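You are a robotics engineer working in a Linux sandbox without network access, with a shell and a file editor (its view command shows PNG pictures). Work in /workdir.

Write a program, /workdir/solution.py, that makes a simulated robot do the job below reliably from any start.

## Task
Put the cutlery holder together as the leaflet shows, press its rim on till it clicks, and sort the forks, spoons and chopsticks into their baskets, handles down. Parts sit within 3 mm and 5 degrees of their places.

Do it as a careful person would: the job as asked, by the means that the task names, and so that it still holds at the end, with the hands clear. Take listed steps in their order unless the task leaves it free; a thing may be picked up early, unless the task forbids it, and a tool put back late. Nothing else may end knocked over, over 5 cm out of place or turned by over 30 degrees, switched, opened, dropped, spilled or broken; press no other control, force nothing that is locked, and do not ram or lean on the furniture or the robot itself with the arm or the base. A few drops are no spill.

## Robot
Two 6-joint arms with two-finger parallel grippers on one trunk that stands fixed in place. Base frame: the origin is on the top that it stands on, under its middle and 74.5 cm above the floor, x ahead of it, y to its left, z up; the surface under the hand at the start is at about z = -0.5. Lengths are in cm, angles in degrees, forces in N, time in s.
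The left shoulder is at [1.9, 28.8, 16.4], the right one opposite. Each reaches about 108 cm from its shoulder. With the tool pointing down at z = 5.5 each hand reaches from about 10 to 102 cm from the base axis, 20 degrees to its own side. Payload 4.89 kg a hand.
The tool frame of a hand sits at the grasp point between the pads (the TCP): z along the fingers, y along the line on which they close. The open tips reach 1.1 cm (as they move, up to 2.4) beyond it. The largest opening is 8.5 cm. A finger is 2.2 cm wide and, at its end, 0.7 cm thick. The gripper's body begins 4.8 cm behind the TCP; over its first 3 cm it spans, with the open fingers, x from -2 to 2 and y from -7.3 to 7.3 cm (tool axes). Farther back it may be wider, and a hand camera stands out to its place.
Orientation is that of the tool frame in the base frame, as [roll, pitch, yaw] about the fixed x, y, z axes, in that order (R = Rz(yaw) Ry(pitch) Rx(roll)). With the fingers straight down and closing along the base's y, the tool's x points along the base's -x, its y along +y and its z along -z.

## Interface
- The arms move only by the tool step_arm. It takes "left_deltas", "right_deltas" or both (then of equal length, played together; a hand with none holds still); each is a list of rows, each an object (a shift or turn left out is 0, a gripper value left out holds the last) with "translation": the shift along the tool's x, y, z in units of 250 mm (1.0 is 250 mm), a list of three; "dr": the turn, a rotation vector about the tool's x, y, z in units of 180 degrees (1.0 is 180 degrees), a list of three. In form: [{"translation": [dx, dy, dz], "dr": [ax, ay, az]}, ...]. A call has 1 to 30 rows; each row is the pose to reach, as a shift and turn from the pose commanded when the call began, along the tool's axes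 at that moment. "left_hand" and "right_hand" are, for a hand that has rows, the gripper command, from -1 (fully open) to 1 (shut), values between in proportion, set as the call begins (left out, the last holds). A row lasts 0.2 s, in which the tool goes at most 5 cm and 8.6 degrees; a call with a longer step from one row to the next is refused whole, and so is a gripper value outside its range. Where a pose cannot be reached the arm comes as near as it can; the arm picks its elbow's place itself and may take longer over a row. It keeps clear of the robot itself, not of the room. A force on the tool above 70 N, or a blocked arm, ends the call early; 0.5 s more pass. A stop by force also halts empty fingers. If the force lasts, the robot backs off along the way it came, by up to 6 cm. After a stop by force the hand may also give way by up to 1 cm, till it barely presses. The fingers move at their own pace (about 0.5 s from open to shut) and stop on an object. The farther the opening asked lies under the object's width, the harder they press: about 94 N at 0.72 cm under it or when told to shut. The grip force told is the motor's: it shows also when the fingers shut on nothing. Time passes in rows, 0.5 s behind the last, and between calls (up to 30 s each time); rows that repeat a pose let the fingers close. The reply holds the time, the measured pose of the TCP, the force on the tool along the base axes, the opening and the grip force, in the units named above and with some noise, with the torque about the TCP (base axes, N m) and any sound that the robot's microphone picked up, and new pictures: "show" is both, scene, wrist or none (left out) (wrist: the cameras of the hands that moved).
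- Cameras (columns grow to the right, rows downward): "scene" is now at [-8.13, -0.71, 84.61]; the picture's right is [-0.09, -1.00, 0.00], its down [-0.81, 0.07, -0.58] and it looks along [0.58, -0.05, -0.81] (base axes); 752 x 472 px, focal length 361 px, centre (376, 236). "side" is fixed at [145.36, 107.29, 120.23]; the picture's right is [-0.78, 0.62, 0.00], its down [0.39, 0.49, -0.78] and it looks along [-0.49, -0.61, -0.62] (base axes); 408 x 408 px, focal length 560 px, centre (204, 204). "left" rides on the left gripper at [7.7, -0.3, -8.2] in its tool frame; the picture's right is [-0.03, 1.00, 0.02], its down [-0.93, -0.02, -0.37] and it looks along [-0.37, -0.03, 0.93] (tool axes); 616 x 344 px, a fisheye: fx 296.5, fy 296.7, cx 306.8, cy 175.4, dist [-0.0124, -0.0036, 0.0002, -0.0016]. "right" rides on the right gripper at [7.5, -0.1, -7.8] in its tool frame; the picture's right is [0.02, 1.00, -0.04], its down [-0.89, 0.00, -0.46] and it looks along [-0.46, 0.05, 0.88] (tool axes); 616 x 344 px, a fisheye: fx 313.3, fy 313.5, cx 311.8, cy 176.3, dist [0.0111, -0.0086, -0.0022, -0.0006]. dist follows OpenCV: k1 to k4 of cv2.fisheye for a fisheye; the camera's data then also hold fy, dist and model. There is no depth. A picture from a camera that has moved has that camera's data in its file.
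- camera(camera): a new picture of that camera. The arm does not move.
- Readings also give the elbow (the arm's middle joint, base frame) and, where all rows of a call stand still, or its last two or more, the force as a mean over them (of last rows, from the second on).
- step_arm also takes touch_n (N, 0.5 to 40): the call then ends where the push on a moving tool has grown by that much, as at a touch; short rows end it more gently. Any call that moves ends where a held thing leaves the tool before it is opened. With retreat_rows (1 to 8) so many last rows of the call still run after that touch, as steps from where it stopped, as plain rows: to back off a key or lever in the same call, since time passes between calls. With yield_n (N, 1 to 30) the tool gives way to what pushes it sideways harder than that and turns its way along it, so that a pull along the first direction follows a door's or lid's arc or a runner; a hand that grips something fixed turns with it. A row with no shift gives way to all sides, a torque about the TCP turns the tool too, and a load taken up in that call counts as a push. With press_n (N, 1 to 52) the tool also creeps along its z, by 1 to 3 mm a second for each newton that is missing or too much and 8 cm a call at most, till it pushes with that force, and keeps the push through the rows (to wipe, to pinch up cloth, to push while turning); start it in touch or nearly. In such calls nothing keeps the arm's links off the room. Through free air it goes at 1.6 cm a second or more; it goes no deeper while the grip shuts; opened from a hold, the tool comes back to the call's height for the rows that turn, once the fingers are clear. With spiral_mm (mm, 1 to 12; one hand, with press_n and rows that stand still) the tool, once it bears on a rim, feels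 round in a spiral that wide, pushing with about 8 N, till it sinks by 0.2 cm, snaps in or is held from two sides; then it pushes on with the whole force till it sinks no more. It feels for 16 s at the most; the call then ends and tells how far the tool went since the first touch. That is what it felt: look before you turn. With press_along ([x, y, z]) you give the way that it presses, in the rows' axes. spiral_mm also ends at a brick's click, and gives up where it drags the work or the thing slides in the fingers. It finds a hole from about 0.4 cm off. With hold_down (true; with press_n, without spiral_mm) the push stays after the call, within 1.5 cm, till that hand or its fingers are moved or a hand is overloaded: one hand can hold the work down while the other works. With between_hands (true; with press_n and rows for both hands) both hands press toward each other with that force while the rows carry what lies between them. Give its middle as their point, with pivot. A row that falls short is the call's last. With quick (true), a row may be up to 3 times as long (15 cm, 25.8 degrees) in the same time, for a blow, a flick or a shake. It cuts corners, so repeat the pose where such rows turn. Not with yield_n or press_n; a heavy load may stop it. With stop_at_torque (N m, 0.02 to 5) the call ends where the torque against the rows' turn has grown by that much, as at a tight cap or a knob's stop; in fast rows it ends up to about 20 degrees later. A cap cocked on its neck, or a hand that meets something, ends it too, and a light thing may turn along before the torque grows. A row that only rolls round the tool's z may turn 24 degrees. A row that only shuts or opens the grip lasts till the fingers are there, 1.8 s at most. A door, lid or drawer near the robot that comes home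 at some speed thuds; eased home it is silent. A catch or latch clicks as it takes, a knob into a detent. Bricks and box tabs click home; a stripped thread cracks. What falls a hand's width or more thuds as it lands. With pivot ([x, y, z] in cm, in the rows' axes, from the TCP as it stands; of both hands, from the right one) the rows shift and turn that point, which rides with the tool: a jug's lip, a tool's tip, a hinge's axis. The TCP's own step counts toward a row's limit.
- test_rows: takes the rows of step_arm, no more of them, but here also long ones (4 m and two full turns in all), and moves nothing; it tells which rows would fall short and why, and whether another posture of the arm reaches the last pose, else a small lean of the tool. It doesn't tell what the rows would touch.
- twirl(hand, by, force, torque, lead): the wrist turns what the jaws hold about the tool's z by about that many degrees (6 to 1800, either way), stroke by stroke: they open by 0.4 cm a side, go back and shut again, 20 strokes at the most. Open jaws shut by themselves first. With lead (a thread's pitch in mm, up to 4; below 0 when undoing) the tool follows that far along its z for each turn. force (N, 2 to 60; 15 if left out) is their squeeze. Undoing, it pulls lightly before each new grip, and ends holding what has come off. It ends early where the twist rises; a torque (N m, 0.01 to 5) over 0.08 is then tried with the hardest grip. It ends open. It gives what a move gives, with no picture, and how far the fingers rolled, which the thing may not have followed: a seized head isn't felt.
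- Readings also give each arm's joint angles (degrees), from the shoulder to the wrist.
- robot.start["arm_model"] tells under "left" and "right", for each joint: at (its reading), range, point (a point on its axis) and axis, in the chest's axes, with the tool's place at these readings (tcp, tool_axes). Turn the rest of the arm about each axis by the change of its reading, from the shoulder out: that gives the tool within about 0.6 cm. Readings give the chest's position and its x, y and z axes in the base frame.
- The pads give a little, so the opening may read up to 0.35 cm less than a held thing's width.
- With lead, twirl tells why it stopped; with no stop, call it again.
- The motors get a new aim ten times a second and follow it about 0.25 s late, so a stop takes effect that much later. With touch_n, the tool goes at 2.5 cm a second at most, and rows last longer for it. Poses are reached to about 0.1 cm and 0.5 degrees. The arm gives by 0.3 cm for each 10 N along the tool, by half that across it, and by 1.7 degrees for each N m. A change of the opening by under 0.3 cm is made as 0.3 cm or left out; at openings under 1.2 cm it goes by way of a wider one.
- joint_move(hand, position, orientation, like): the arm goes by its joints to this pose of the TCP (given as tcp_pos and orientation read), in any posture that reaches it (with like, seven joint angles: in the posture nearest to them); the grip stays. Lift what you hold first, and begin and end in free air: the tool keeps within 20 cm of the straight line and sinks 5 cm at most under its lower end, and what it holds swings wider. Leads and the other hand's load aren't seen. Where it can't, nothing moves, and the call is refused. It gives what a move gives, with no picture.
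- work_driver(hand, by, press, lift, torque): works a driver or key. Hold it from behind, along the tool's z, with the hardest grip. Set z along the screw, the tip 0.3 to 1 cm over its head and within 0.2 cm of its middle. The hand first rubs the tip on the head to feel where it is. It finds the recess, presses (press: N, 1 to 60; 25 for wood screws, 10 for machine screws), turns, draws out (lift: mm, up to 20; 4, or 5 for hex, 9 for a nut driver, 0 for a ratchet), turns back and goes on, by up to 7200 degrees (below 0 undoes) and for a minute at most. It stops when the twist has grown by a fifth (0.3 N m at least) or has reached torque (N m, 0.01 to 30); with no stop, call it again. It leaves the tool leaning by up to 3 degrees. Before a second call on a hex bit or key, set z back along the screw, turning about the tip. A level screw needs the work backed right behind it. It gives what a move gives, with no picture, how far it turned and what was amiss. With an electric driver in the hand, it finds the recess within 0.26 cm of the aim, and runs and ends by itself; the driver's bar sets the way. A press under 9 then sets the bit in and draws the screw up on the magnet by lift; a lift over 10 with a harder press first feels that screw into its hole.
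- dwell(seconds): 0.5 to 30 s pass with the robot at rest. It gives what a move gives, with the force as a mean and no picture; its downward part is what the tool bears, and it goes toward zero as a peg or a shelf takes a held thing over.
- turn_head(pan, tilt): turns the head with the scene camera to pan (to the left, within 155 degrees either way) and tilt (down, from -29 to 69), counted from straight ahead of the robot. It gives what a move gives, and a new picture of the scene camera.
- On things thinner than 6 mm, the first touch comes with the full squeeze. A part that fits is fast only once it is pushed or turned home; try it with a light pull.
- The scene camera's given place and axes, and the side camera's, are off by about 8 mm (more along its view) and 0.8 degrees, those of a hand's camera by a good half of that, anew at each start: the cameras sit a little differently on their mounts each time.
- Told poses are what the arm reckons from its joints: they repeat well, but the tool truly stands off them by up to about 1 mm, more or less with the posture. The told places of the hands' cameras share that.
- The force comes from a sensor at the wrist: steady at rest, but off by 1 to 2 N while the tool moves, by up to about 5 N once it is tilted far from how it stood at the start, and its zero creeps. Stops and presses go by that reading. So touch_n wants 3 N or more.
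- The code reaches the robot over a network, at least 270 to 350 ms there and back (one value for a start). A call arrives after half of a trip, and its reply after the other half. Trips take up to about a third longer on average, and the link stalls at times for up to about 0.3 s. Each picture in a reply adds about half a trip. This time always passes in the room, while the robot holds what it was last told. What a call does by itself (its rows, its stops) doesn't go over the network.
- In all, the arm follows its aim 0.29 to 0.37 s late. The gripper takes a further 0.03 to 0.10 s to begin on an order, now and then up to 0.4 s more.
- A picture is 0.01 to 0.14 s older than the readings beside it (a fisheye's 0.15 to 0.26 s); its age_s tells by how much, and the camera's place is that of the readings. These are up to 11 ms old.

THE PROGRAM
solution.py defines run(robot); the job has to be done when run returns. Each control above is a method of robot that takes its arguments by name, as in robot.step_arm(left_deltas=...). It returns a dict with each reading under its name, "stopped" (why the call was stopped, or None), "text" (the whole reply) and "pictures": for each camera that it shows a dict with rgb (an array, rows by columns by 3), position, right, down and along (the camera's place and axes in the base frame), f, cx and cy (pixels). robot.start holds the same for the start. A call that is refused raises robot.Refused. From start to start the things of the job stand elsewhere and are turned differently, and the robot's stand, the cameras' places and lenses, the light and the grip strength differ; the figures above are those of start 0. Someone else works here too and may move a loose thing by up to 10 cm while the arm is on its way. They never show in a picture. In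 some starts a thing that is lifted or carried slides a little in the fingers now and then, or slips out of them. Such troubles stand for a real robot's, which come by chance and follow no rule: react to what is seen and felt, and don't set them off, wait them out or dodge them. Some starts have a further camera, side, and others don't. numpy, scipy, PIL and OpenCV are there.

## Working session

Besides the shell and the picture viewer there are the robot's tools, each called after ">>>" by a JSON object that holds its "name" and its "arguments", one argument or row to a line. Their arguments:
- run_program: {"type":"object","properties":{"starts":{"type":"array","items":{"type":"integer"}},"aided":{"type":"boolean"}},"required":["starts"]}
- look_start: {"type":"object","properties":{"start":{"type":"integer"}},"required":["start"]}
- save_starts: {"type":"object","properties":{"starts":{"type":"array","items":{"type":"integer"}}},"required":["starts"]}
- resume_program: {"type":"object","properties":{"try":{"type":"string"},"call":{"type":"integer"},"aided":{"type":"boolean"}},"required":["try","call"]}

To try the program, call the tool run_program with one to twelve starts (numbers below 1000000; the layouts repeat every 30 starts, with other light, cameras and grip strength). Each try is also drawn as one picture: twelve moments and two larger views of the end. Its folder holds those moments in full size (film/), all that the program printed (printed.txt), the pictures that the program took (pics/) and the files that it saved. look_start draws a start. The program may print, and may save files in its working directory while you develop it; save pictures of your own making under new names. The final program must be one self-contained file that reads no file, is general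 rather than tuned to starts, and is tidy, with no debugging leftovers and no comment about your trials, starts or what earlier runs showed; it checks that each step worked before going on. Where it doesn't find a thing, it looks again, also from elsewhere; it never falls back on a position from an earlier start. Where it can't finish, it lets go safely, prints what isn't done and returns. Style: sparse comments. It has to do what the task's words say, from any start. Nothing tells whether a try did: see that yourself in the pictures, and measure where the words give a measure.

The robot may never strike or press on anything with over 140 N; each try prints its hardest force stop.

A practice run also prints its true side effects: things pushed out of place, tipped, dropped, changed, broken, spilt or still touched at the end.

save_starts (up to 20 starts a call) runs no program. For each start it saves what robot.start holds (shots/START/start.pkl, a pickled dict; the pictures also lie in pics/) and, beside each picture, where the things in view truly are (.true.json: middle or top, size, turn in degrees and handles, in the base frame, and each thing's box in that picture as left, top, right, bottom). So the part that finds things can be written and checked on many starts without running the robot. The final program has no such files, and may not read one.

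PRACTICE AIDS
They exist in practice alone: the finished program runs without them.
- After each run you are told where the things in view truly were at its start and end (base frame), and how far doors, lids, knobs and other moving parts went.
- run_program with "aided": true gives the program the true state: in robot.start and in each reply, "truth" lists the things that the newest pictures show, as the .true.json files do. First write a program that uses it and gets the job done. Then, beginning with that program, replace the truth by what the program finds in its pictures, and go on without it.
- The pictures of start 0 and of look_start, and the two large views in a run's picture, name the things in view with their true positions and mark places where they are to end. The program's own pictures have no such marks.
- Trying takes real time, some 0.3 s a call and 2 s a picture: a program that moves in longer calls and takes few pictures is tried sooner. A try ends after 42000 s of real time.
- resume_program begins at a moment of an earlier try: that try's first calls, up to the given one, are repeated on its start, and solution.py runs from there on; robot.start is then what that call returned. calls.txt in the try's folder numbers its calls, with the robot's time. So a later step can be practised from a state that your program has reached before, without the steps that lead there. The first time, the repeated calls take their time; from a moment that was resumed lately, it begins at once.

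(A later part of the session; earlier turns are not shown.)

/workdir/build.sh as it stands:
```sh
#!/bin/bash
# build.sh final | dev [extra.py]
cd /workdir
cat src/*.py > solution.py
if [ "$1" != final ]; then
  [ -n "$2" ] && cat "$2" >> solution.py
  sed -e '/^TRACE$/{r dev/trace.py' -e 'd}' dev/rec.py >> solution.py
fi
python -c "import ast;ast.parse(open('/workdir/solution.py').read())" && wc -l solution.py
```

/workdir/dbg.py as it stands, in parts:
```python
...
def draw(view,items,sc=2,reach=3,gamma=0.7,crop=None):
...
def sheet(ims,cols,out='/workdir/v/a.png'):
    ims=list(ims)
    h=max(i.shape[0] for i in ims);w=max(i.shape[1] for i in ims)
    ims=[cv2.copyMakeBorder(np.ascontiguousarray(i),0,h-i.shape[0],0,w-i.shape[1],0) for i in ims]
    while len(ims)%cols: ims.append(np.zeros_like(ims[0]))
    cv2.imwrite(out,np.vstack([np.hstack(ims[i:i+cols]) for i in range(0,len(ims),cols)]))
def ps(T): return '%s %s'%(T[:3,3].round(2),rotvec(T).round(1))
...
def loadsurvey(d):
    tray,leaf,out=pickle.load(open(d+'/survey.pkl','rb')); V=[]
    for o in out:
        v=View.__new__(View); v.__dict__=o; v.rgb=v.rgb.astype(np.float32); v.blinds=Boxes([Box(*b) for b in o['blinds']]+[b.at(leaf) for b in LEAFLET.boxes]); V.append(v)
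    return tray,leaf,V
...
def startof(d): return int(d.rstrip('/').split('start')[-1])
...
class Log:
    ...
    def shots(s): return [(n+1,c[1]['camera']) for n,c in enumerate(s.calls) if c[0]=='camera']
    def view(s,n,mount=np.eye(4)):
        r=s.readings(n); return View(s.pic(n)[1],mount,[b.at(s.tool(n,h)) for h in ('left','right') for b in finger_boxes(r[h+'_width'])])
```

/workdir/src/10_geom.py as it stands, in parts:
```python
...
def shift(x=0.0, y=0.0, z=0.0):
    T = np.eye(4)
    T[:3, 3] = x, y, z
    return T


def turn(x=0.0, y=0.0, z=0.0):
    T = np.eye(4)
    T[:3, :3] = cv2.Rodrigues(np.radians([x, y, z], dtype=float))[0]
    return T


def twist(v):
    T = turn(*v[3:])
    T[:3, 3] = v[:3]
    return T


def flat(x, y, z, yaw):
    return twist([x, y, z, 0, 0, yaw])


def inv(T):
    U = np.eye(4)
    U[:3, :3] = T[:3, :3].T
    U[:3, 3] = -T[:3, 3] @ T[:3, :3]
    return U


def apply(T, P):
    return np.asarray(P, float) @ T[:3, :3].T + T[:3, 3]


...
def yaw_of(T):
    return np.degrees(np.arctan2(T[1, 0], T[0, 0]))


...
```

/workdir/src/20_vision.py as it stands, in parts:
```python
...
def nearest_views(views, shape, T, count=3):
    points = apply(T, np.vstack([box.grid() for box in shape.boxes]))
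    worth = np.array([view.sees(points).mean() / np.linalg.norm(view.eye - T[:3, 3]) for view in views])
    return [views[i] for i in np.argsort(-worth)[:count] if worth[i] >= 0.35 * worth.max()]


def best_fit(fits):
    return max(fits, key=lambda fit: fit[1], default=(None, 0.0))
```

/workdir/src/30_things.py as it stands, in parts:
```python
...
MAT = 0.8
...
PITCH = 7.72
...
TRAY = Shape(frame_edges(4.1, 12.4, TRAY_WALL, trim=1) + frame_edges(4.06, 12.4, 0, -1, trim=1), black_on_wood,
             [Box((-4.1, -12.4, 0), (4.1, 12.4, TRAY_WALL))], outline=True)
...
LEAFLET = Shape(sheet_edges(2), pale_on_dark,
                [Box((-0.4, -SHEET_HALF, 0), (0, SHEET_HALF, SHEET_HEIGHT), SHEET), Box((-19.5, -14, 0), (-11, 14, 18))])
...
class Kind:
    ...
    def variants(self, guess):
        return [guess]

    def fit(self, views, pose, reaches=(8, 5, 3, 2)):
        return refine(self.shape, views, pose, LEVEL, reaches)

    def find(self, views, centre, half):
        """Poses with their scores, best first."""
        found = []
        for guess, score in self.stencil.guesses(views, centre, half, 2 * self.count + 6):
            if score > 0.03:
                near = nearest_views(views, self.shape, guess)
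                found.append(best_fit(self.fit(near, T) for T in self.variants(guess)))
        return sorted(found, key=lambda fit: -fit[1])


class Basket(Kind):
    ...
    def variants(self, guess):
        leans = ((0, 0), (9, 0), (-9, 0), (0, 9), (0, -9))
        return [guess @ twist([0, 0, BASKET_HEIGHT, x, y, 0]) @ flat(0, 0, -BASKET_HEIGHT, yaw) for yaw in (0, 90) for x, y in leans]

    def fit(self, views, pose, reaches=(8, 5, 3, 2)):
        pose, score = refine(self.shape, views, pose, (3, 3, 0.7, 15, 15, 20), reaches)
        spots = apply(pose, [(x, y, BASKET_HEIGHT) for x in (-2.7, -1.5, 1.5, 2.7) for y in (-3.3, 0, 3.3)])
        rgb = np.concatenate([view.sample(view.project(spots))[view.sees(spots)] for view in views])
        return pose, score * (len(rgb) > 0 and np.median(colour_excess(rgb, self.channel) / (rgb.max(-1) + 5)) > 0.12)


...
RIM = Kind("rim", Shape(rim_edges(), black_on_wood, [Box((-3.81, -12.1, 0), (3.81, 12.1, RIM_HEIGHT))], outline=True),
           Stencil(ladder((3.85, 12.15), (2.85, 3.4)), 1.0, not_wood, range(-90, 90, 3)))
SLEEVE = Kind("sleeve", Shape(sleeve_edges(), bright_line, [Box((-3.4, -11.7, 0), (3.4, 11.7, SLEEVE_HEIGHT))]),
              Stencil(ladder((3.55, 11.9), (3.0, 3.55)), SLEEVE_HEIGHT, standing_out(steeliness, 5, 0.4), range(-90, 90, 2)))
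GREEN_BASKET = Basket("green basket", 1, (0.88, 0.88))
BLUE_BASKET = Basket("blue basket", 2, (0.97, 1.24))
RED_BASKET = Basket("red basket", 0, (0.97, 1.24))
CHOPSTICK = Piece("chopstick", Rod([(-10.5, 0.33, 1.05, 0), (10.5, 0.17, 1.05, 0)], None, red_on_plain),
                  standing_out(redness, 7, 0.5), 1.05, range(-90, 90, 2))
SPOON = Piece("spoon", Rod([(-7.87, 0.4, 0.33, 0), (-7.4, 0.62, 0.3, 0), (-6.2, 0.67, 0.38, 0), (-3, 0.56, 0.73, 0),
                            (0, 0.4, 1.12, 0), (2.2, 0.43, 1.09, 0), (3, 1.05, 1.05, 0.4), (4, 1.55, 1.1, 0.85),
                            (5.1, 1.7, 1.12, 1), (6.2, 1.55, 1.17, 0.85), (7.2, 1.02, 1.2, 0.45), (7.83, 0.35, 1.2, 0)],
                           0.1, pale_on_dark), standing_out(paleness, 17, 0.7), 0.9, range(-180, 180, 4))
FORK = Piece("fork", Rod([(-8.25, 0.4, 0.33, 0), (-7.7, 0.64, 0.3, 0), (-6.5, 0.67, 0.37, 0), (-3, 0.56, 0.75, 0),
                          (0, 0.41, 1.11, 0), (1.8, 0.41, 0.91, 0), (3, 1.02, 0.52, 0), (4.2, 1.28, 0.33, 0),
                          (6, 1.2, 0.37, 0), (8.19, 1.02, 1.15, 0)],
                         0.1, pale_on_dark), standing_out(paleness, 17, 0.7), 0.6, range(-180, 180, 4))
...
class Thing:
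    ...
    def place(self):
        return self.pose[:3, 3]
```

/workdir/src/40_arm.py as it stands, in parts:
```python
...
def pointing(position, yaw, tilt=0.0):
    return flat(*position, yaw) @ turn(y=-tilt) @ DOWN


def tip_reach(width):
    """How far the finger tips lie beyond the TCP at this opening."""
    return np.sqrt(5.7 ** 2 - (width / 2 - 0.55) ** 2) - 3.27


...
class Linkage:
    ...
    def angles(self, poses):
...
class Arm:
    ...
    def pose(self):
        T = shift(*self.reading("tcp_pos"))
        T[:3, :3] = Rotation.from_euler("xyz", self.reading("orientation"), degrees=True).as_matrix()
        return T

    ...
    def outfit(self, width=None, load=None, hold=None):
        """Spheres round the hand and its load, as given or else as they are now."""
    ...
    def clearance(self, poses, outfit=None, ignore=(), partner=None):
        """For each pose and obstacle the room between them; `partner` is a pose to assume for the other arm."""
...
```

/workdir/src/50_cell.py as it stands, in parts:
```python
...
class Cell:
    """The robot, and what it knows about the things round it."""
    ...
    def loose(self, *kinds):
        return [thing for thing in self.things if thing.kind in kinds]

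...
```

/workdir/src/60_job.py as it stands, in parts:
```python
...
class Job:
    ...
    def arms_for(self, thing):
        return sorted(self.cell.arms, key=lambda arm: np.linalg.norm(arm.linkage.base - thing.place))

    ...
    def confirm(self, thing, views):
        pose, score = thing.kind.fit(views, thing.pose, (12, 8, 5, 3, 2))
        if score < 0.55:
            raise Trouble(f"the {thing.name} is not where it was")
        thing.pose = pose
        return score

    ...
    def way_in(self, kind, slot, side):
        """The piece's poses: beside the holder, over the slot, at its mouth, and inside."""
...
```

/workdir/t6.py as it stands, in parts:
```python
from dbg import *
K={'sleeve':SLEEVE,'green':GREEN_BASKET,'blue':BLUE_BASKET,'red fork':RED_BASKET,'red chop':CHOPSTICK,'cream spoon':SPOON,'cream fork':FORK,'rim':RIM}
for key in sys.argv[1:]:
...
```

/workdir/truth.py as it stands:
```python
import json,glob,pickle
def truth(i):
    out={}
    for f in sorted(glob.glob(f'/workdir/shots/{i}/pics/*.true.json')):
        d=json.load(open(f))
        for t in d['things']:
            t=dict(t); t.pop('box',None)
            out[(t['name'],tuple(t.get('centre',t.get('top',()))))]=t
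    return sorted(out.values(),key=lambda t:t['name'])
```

```bash
cd /workdir && cat >> dbg.py <<'E'
import re
def mounts(L):
    txt=open(L.d+'/notes.txt').read(); return {m[0]:twist(np.array(eval(m[1]))) for m in re.findall(r'MOUNT (\w+) (\[.*?\])',txt)}
def P(s):
    v=np.array(re.findall(r'-?\d+\.?\d*',s),float); return twist(v)
def lview(L,n): return L.view(n,mounts(L)[L.calls[n-1][1]['camera']])
E
cat > t9.py <<'E'
from dbg import *
L=Log('014_start0'); T=P('[ 38.28 -46.67  -1.18][-11.2  -3.8  19.7]')
V=[lview(L,n) for n in (114,116)]
T2,s=best_fit(RED_BASKET.fit(V,t) for t in RED_BASKET.variants(flat(37.8,-45.1,.2,22))); print(ps(T2),s)
sheet([draw(v,[(RED_BASKET.shape,t)],2,4,crop=(400,360)) for t in (T,T2) for v in V]+[draw(lview(L,93),[(GREEN_BASKET.shape,P('[50.73 -8.97  0.81][0.1 0.1 5.1]'))],2,4,crop=(400,360)),draw(lview(L,112),[(BLUE_BASKET.shape,P('[50.1  -1.27  0.79][ 0.1 -0.   5.4]'))],2,4,crop=(400,360))],3)
E
timeout 200 python t9.py
```

```text
[ 39.1  -44.55   0.11] [ 0.3 -9.5 22.7] 0.42930984414101314
```

View /workdir/v/a.png

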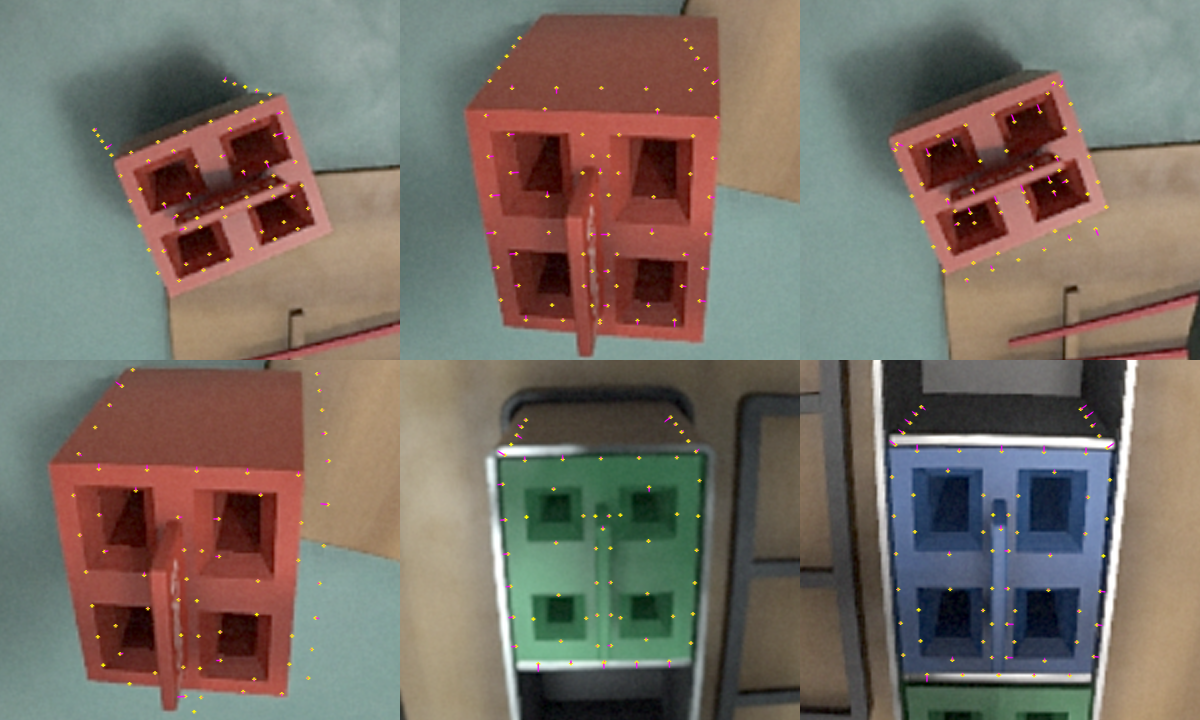

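```bash
cd /workdir && cat > t9.py <<'E'
from dbg import *
L=Log('014_start0'); print(L.shots())
S=[lview(L,n) for n,h in L.shots() if n in(29,31,33,51,53,55)]
for T,s in RED_BASKET.find(S,np.array([50,-1.4,.27]),(32,62))[:3]: print(ps(T),s,apply(T,(0,0,5.2)),apply(T,(0,0,8.3)))
V=[lview(L,n) for n in (114,116)]
rng=np.random.default_rng(0)
for W in (V[:1],V[1:],V,V+nearest_views(S,RED_BASKET.shape,flat(37.8,-45.1,.2,22))):
    R=[RED_BASKET.fit(W,flat(37.8,-45.1,5.3,22)@twist(rng.normal(0,[.3,.3,.2,6,6,3]))@shift(z=-5.2),(12,8,5,3,2)) for i in range(30)]
    R.sort(key=lambda r:-r[1]); print(np.array([r[1] for r in R])); T=R[0][0]; print(ps(T),apply(T,(0,0,5.2)),apply(T,(0,0,8.3)))
print([t for t in truth(0) if 'red fork' in t['name']])
E
timeout 200 python t9.py
```

```text
[(2, 'left'), (4, 'left'), (6, 'left'), (8, 'left'), (10, 'left'), (12, 'left'), (14, 'left'), (16, 'left'), (25, 'left'), (27, 'left'), (29, 'left'), (31, 'left'), (33, 'left'), (35, 'right'), (37, 'right'), (39, 'right'), (41, 'right'), (43, 'right'), (45, 'right'), (47, 'right'), (49, 'right'), (51, 'right'), (53, 'right'), (55, 'right'), (57, 'right'), (59, 'right'), (65, 'right'), (72, 'right'), (74, 'right'), (76, 'left'), (78, 'left'), (86, 'left'), (93, 'left'), (95, 'right'), (97, 'right'), (105, 'right'), (112, 'right'), (114, 'right'), (116, 'right')]
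[ 38.83 -44.95  -0.09] [ -1.1 -10.9  22.6] 0.7737700903349571 [ 37.85 -45.05   5.02] [ 37.27 -45.11   8.07]
[ 40.41 -44.47   0.27] [-3.5 -5.8 21.2] 0.3971539028059446 [ 39.83 -44.26   5.43] [ 39.49 -44.13   8.51]
[ 36.6  -45.87  -0.41] [-1.8 -7.9 22.4] 0.39471419262713 [ 35.87 -45.85   4.74] [ 35.44 -45.83   7.81]
[0.92 0.92 0.92 0.91 0.91 0.91 0.86 0.82 0.62 0.62 0.61 0.58 0.53 0.5  0.47 0.46 0.44 0.42 0.42 0.42 0.42 0.39 0.37 0.37 0.36 0.35 0.33 0.31 0.27 0.26]
[ 38.58 -45.1    0.07] [-2.  -9.7 22.5] [ 37.69 -45.1    5.2 ] [ 37.16 -45.1    8.25]
[0.88 0.88 0.88 0.88 0.88 0.88 0.88 0.65 0.65 0.65 0.53 0.52 0.5  0.49 0.49 0.45 0.42 0.42 0.41 0.4  0.39 0.38 0.37 0.37 0.34 0.33 0.33 0.33 0.33 0.25]
[ 38.79 -44.98  -0.02] [ -1.4 -10.7  22.6] [ 37.83 -45.04   5.09] [ 37.25 -45.08   8.14]
[0.89 0.89 0.89 0.89 0.89 0.89 0.89 0.89 0.89 0.89 0.89 0.89 0.88 0.58 0.5  0.42 0.42 0.4  0.4  0.37 0.37 0.36 0.34 0.33 0.33 0.32 0.31 0.3  0.3  0.28]
[ 38.8  -44.96  -0.02] [ -1.3 -10.9  22.7] [ 37.82 -45.03   5.09] [ 37.24 -45.08   8.13]
[0.82 0.82 0.82 0.82 0.82 0.82 0.82 0.82 0.82 0.82 0.82 0.82 0.82 0.82 0.55 0.53 0.52 0.48 0.47 0.47 0.46 0.44 0.43 0.42 0.41 0.41 0.4  0.38 0.38 0.35]
[ 38.79 -44.97  -0.02] [ -1.4 -10.7  22.6] [ 37.82 -45.03   5.09] [ 37.25 -45.07   8.13]
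[{'name': 'red fork basket', 'centre': [37.8, -45.1, 5.3], 'size': [7.2, 6.0, 10.4], 'yaw': 112.0, 'tilt': 11, 'foot_top_z': [-0.5, 11.2]}]
```

```bash
cd /workdir && python - <<'E'
p='src/30_things.py'; s=open(p).read()
s=s.replace('''    def find(self, views, centre, half):''','''    def refit(self, views, pose):
        """The best fit near a pose that is about right."""
        fits = [self.fit(views, pose, reaches) for reaches in ((4, 3, 2), (8, 5, 3, 2), (14, 9, 5, 3, 2))]
        if best_fit(fits)[1] < 0.75:
            fits += [self.fit(views, pose @ shift(x, y), (6, 4, 3, 2)) for x in (-0.6, 0, 0.6) for y in (-0.6, 0, 0.6)]
        return best_fit(fits)

    def find(self, views, centre, half):''')
open(p,'w').write(s)
p='src/60_job.py'; s=open(p).read()
s=s.replace("thing.kind.fit(views, thing.pose, (12, 8, 5, 3, 2))","thing.kind.refit(views, thing.pose)")
open(p,'w').write(s)
E
./build.sh dev
cat > feas.py <<'E'
from dbg import *
LAY=pickle.load(open('/workdir/layout.pkl','rb'))
KN={'sleeve':(SLEEVE,4.2,90),'green':(GREEN_BASKET,5.2,90),'blue':(BLUE_BASKET,5.2,90),'red fork':(RED_BASKET,5.2,90),'red chop':(CHOPSTICK,1.1,0),'cream spoon':(SPOON,.6,0),'cream fork':(FORK,.6,0)}
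MEAS={19:(26.0,10.2,0.7),3:(30.5,13.0,6.5),7:(30.7,15.6,-1.8),9:(26.1,-9.4,-1.1),29:(28.6,-8.6,-5.5),2:(30.5,-8.6,8.7),13:(37.1,12.3,-3.6),0:(34.0,-3.8,4.6)}
class FR:
    Refused=KeyError
    def __init__(s,i): s.start=pickle.load(open('/workdir/shots/%d/start.pkl'%i,'rb'))
def world(i):
    c=Cell(FR(i)); tr=truth(i); z=[t for t in tr if 'sleeve' in t['name']][0]['centre'][2]-4.2
    tray,leaf=LAY[i][:2]; tray=flat(*tray[:2,3],z,yaw_of(tray)); x,y,a=MEAS.get(i,(*leaf[:2,3],yaw_of(leaf))); leaf=flat(x,y,z-MAT,a)
    c.tray,c.leaflet=Thing('tray',TRAY,tray),Thing('leaflet',LEAFLET,leaf); c.things=[c.tray,c.leaflet,Thing('rim',RIM.shape,tray@shift(-10),RIM)]
    for t in tr:
        for k,(kind,h,dy) in KN.items():
            if k in t['name']: c.things.append(Thing(kind.name,kind.shape,flat(*t['centre'][:2],t['centre'][2]-h,t['yaw']+dy),kind)); break
    return c
def why(arm,poses,outfit,ignore):
    c=arm.cell; r=arm.clearance(poses,outfit,ignore).min(0); away=[*ignore,*(a.load for a in c.arms)]
    names=['post','behind','wall','top']+['unk']*len(c.unknown)+[t.name for t in c.things if t not in away for b in t.shape.boxes]+['self','other']
    return 'reach' if r.min()<-90 else '%s %.1f'%(names[r.argmin()],r.min())
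E
cat > t9.py <<'E'
from feas import *
for i in range(30):
    c=world(i); s=''
    for t in c.loose(SLEEVE,RIM,GREEN_BASKET,BLUE_BASKET,RED_BASKET):
        h,o={SLEEVE:(7.6,8.5),RIM:(1.65,8.5)}.get(t.kind,(11.1,3))
        R=[why(a,[t.pose@pointing((0,0,h+dz),y) for dz in (0,6)],a.outfit(o),[t,a.other,'mat']) for a in c.arms for y in (90,-90)]
        if all(r=='reach' or ' -' in r for r in R): s+=' | %s %s %s'%(t.name,t.place[:2].round(),R[::2])
    if s: print(i,c.leaflet.place[:2].round(),s)
E
timeout 200 python t9.py
```

```text
1290 solution.py
1 [30. -4.]  | red basket [ 34. -47.] ['reach', 'leaflet -0.1']
2 [30. -9.]  | green basket [ 40. -41.] ['reach', 'leaflet -4.3']
3 [30. 13.]  | green basket [47. 57.] ['leaflet -6.1', 'reach']
4 [28. -2.]  | blue basket [ 28. -45.] ['reach', 'leaflet -1.9']
7 [31. 16.]  | blue basket [39. 44.] ['leaflet -8.4', 'reach']
8 [31. 12.]  | blue basket [40. 44.] ['leaflet -6.2', 'reach']
9 [26. -9.]  | rim [31. -6.] ['leaflet -0.3', 'leaflet -0.3'] | red basket [ 24. -49.] ['reach', 'leaflet -4.0']
20 [25.  4.]  | red basket [ 28. -44.] ['reach', 'post -1.2']
29 [29. -9.]  | rim [33. -9.] ['leaflet -0.3', 'leaflet -0.3'] | red basket [ 30. -57.] ['reach', 'leaflet -2.2']
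```

>>> {"name": "run_program", "arguments": {
  "starts": [0],
  "aided": true
}}

```text
start 0: the program ran to its end; ended at 275 s after 131 calls; force stops 0; side effects: none; picture: runs/015_start0/film.png
truly, at the start (base frame, cm): steel sleeve middle [66.1, -1.9, 4.5], turned -92.0 degrees; green chopstick basket middle [36.3, 36.1, 5.5], turned 89.0 degrees; red chopstick middle [52.1, -33.2, 1.4], turned -88.0 degrees; red chopstick middle [48.1, -32.8, 1.4], turned -77.0 degrees; red chopstick middle [46.2, 30.0, 1.4], turned 88.0 degrees; red chopstick middle [42.7, 29.2, 1.4], turned -90.0 degrees; blue spoon basket middle [41.0, -26.0, 5.5], turned 106.0 degrees; cream spoon middle [62.8, -34.8, 0.9], turned -11.0 degrees; cream spoon middle [66.6, -22.2, 0.9], turned 20.0 degrees; cream spoon middle [57.9, 19.3, 0.9], turned -175.0 degrees; cream spoon middle [60.0, 29.7, 0.9], turned 4.0 degrees; red fork basket middle [37.8, -45.1, 5.3], turned 112.0 degrees; cream fork middle [65.9, -41.5, 0.9], turned -1.0 degrees; cream fork middle [62.6, -29.8, 0.9], turned 0.0 degrees; cream fork middle [60.5, 23.1, 0.9], turned 175.0 degrees; cream fork middle [56.6, 39.4, 0.9], turned 136.0 degrees
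truly, at the end (base frame, cm): steel sleeve middle [50.0, -1.5, 5.1], turned -85.0 degrees; green chopstick basket middle [50.8, -9.2, 6.1], turned 96.0 degrees; red chopstick middle [52.1, -33.2, 1.4], turned -88.0 degrees; red chopstick middle [48.1, -32.8, 1.4], turned -77.0 degrees; red chopstick middle [46.2, 30.0, 1.4], turned 88.0 degrees; red chopstick middle [42.7, 29.2, 1.4], turned -90.0 degrees; blue spoon basket middle [50.0, -1.5, 6.1], turned 95.0 degrees; cream spoon middle [62.8, -34.8, 0.9], turned -11.0 degrees; cream spoon middle [66.6, -22.2, 0.9], turned 20.0 degrees; cream spoon middle [57.9, 19.3, 0.9], turned -175.0 degrees; cream spoon middle [60.0, 29.7, 0.9], turned 4.0 degrees; red fork basket middle [49.3, 6.2, 6.1], turned -84.0 degrees; cream fork middle [65.9, -41.5, 0.9], turned -1.0 degrees; cream fork middle [62.6, -29.8, 0.9], turned 0.0 degrees; cream fork middle [60.5, 23.1, 0.9], turned 175.0 degrees; cream fork middle [56.6, 39.4, 0.9], turned 136.0 degrees
<run_path>.Trouble: the rim is out of reach
real 247 s, cpu 13 s
```

```bash
cd /workdir && cat > t9.py <<'E'
from feas import *
for d in SURV:
    i=startof(d)%30; tray,leaf,V=loadsurvey(d); T,s=RIM.find(V,apply(tray,(-10,0,0)),(8,15))[0]
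    if abs(yaw_of(T))>90: T=T@turn(z=180)
    c=world(i); c.tray.pose=tray; c.leaflet.pose=leaf; t=c.loose(RIM)[0]; t.pose=T
    c.things=[x for x in c.things if not isinstance(x.kind,Basket)]; c.loose(SLEEVE)[0].pose=tray@shift(z=.6)
    print(i,'rim in tray',ps(inv(tray)@T),'in leaf',ps(inv(leaf)@T),[why(a,[t.pose@pointing((0,0,1.65+dz),90) for dz in (0,6)],a.outfit(8.5),[t,a.other,'mat']) for a in c.arms])
E
timeout 200 python t9.py
```

```text
0 rim in tray [-10.04  -0.01   0.  ] [0. 0. 0.] in leaf [6.26 1.03 0.81] [0.  0.  0.4] ['sleeve -1.6', 'sleeve -1.6']
2 rim in tray [-10.06  -0.03   0.  ] [0. 0. 0.] in leaf [6.29 3.49 0.81] [ 0.   0.  -2.1] ['sleeve -1.6', 'sleeve -1.6']
3 rim in tray [-10.03   0.01   0.  ] [ 0.   0.  -0.2] in leaf [6.38 0.43 0.8 ] [0.  0.  0.4] ['sleeve -1.6', 'sleeve -1.6']
7 rim in tray [-9.85  1.38  0.  ] [0.  0.  0.9] in leaf [ 6.71 -4.56  0.8 ] [ 0.   0.  -1.1] ['sleeve -1.8', 'sleeve -1.8']
9 rim in tray [-9.87 -0.03  0.  ] [0.  0.  0.2] in leaf [6.13 3.24 0.81] [0. 0. 0.] ['sleeve -1.8', 'sleeve -1.8']
13 rim in tray [-10.25   2.18   0.  ] [0.  0.  1.3] in leaf [6.78 1.71 0.96] [0.  0.  3.1] ['sleeve -1.4', 'sleeve -1.4']
19 rim in tray [-9.99  0.01  0.  ] [ 0.   0.  -0.3] in leaf [5.21 0.45 0.8 ] [0.  0.  0.3] ['sleeve -1.7', 'sleeve -1.7']
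26 rim in tray [-9.98  0.01  0.  ] [0. 0. 0.] in leaf [7.12 1.88 0.95] [ 0.   0.  -3.3] ['sleeve -1.7', 'sleeve -1.7']
29 rim in tray [-10.04  -0.06   0.  ] [0. 0. 0.] in leaf [6.12 0.28 0.81] [0.  0.  0.5] ['sleeve -1.6', 'sleeve -1.6']
```

```bash
cd /workdir && cat > t11.py <<'E'
from feas import *
def pinch(point,yaw,tilt,width):
    c=1.1 if tilt>=0 else -1.1
    return flat(*point,yaw)@shift(c*(1-abs(tilt)/45))@pointing((0,0,0),0,-tilt)@shift(c,0,-tip_reach(width))
for i in map(int,sys.argv[1:]) if sys.argv[1:] else range(30):
    c=world(i); s=''; j=Job(c); j.holder=c.tray.pose@shift(z=.6)
    for t,y in zip([c.loose(k)[0] for k in (GREEN_BASKET,BLUE_BASKET,RED_BASKET)],(-PITCH,0,PITCH)):
        best=(-99,)
        for tilt in (0,20,-20,35,-35,50,-50,60,-60):
          for a in c.arms:
            for yaw in (90,-90):
                G=pinch((0,0,8.6),yaw,tilt,.4); ig=[t,a.other,'mat',c.tray,*c.loose(SLEEVE)]
                r=a.clearance([shift(z=z)@t.pose@G for z in (0,6,12)],a.outfit(3),ig).min()
                r2=max(a.clearance([j.holder@flat(0,y,z,w)@G for z in (0,12)],a.outfit(3),ig).min() for w in (0,180))
                r=min(r,r2,1.5)
                if r>best[0]: best=(r,tilt,a.name)
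        if best[:2]!=(1.5,0): s+=' %s %.1f t%d %s;'%(t.name,*best)
        c.things.remove(t)
    c.things=[t for t in c.things if t.kind not in (RIM,SLEEVE)]
    for kind,y in ((CHOPSTICK,-PITCH),(SPOON,0),(FORK,PITCH)):
        s+=' |'
        for t in c.loose(kind):
            o=''
            for side in (1,-1):
              best=(-99,0,'?')
              for sl in (30,40,20,10,50,0):
                for a in j.arms_for(t):
                    G=pinch((.9,0,.15),0,sl,.8); ig=[a.other,'mat',*[x for x in c.things if x is not c.leaflet]]
                    r=a.clearance([shift(z=z)@t.pose@G for z in (0,6)],a.outfit(2),ig).min()
                    if r>best[0]: r=min(r,1.5,a.clearance(j.way_in(kind,(0,y),side)@G,a.outfit(2),ig).min())
                    if r>best[0]: best=(r,sl,a.name[0])
              o+=('%s%d'%(best[2] if best[0]>1 else best[2].upper(),best[1]//10) if best[0]>0 else '--')
            s+=' '+o
    print('%2d'%i,c.tray.place[:2].round(),s)
E
timeout 500 python t11.py
```

```text
 0 [50. -1.]  | r5-- r5-- --l5 r5l5 | ---- ---- l3-- l3l5 | ---- ---- --r5 l3l5
 1 [46. -3.]  red basket 1.0 t-20 right; | ---- ---- --l5 --l5 | ---- l3l5 l3l5 l3l5 | ---- ---- ---- l3l5
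 2 [47. -4.]  green basket -1.2 t35 left; | ---- --l5 --l5 --l5 | ---- ---- R5r5 l3l5 | ---- ---- l3r5 l3l5
 3 [47. 15.]  green basket -4.5 t20 left; | --r5 --r5 ---- ---- | --r5 --l5 ---- ---- | --r4 --r4 ---- ----
 4 [44. -4.]  blue basket 0.9 t35 right; | R5l5 R5R5 --l5 --l5 | --R5 --R5 ---- l5l5 | --R5 --R5 L4L5 l4l5
 5 [47.  3.]  red basket 1.5 t20 left; | ---- l5l5 l5l5 l5l5 | ---- ---- l3l5 l3l5 | ---- ---- l4l5 l4l5
 6 [44.  4.]  | r3r5 r3r5 ---- r3l5 | r4r4 r4r4 ---- ---- | --r4 --r4 ---- ----
 7 [49.  7.]  blue basket 1.5 t20 right; | r4r5 r4r5 r4r5 r4r5 | --r4 --r4 ---- ---- | --r4 --r4 ---- ----
 8 [48.  7.]  blue basket -3.2 t60 left; | r3r5 r3r5 r3r5 r3r5 | --r4 --r4 --r4 ---- | --r4 --l5 ---- ----
 9 [41. -6.]  red basket 0.7 t60 right; | l5l5 ---- l5l5 l5l5 | ---- ---- l3R5 l3l5 | ---- ---- l3l5 --r5
10 [45.  4.]  | r4-- r4L5 r4L5 --L5 | L5r5 R5r5 R5r5 ---- | --r5 --r5 ---- ----
11 [47.  7.]  | r5r5 r5r5 R5l5 --L5 | --r5 --r5 ---- ---- | --r5 --r5 ---- L5L5
12 [52.  9.]  | --r5 --l5 --l5 --l5 | --r5 l5r5 ---- l5l5 | --r5 l5r5 --r5 l5l5
13 [54. 10.]  | --r5 --r5 ---- ---- | --r5 --r4 --r4 ---- | --r4 --r4 ---- ----
14 [45. 10.]  blue basket 1.5 t20 right; | r4R5 r4R5 ---- ---- | --r5 L5l5 ---- ---- | --r4 --r4 --r4 ----
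15 [44.  3.]  | r5R5 r5l5 --l5 --l5 | R5r5 L5l5 --R4 R5R5 | --r5 --r5 ---- L5L5
16 [47. -3.]  | ---- ---- --l5 --L5 | ---- l3l5 l3l5 --r5 | ---- L4-- l4l5 --R4
17 [41. -1.]  | ---- ---- --l5 --l5 | --R5 ---- l4l5 l4l5 | --R5 ---- l4l5 l4l5
18 [55.  9.]  | --r5 --r5 ---- --r5 | --r4 --r4 ---- ---- | --r4 --r4 ---- ----
19 [42. 11.]  red basket 1.5 t35 right; | r3r5 ---- r3R5 r3r5 | --r4 --r4 ---- ---- | --r4 --r4 ---- ----
20 [41.  2.]  red basket 1.5 t20 right; | r3r5 r3r5 ---- ---- | r3r5 r3l5 R3-- ---- | r5r4 r5r4 ---- ----
21 [48.  5.]  | r5-- r5l5 ---- ---- | ---- --r5 --R5 --r5 | --r5 --l5 ---- ----
22 [48. -1.]  red basket 1.5 t20 left; | r5l5 r5R5 --l5 --l5 | R5r5 R5r5 ---- ---- | ---- --r4 ---- l5l5
23 [52.  5.]  | ---- --l5 --l5 --l5 | --r5 --r5 ---- --R5 | --r5 --r5 --R5 l5l5
24 [50. -2.]  | r5-- r5-- --l5 --l5 | R5r5 l5l5 l5r5 l5l5 | --r5 --r5 ---- l5l5
25 [51.  4.]  | r5l5 r5R5 r5l5 r5l5 | --r5 l5r5 ---- ---- | --r5 --r5 --R5 L5L5
26 [54. -4.]  | R5l5 R5R5 R5l5 R5l5 | --R4 --R4 l5l5 l5l5 | --R4 ---- l5l5 l5l5
27 [42.  8.]  | r5R5 r5R5 ---- --l5 | --r5 --r5 ---- --R4 | --r4 --r4 ---- ----
28 [52.  2.]  | R5r5 R5l5 --l5 R5l5 | --r5 --r5 ---- --r5 | --r5 --r5 ---- ----
29 [ 43. -10.]  red basket 0.9 t-20 right; | ---- --L5 --L5 --L5 | ---- ---- l3l5 l3l5 | ---- ---- l3l5 l3l5
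```

```bash
cd /workdir && cat > t9.py <<'E'
from feas import *
c=world(0); m=c.robot.start['arm_model']
for h in m: print(h,m[h]['at'],m[h]['range'])
for a in c.arms: print(a.linkage.angles(a.pose[None]))
exec(open('t11.py').read().split('for i in')[0])
j=Job(c); j.holder=c.tray.pose@shift(z=.6)
for t in c.loose(SPOON,CHOPSTICK):
    a=j.arms_for(t)[0]; G=pinch((.9,0,.15),0,30,.8); ig=[a.other,'mat',*[x for x in c.things if x is not c.leaflet]]
    print(t.name,t.place.round(),round(yaw_of(t.pose)),a.name,a.linkage.angles((t.pose@G)[None]).round(),why(a,[t.pose@G],a.outfit(2),ig))
for a in c.arms:
  for side in (1,-1): print(a.name,side,a.linkage.angles(j.way_in(SPOON,(0,0),side)@G)[-1].round(),why(a,j.way_in(SPOON,(0,0),side)@G,a.outfit(2),[a.other]+ig[1:]))
E
timeout 200 python t9.py
```

```text
left [17.21, 8.45, 0.0, 89.88, 98.3, 89.99, 17.25] [[-170.0, 170.0], [-95.0, 112.0], [0.0, 0.0], [2.0, 164.0], [-66.0, 273.0], [-170.0, 170.0], [-175.0, 175.0]]
right [-2.72, 1.07, 0.0, 97.44, 98.53, 89.96, -2.74] [[-170.0, 170.0], [-95.0, 112.0], [0.0, 0.0], [2.0, 164.0], [-66.0, 273.0], [-170.0, 170.0], [-175.0, 175.0]]
[[-17.16   8.44  89.89  -0.     0.   -17.26]]
[[-2.64  1.15 97.34 -0.    0.   -2.74]]
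spoon [ 63. -35.   0.] -11 right [[ -7.  39.  82. -30.   2.   3.]] leaflet -0.3
spoon [ 67. -22.   0.] 20 right [[  8.  48.  66. -29.  -6. -10.]] leaflet -1.4
spoon [58. 19.  0.] -175 left [[-15.  25. 130.  29.  10. 163.]] top 2.3
spoon [60. 30.  0.] 4 left [[  2.  37.  86. -30.  -1.  -2.]] top 2.3
chopstick [ 52. -33.   0.] -88 right [[-23.  15. 127. -13.  27.  62.]] leaflet 2.1
chopstick [ 48. -33.   0.] -77 right [[-22.  13. 129. -18.  24.  51.]] leaflet 2.2
chopstick [46. 30.  0.] 88 left [[ 22.   8. 137. -13. -27. -63.]] top 2.3
chopstick [43. 29.  0.] -90 left [[-18.  14. 130. -10.  28.  69.]] top 2.3
left 1 [-20.  44.  64. -49. -28. 160.] leaflet 3.0
left -1 [-44.  26. 125.  49.  29. -26.] leaflet -4.6
right 1 [  26.   53.   47.  -54.    9. -171.] reach
right -1 [ 47.  27. 122.  40. -41.  36.] leaflet -5.3
```

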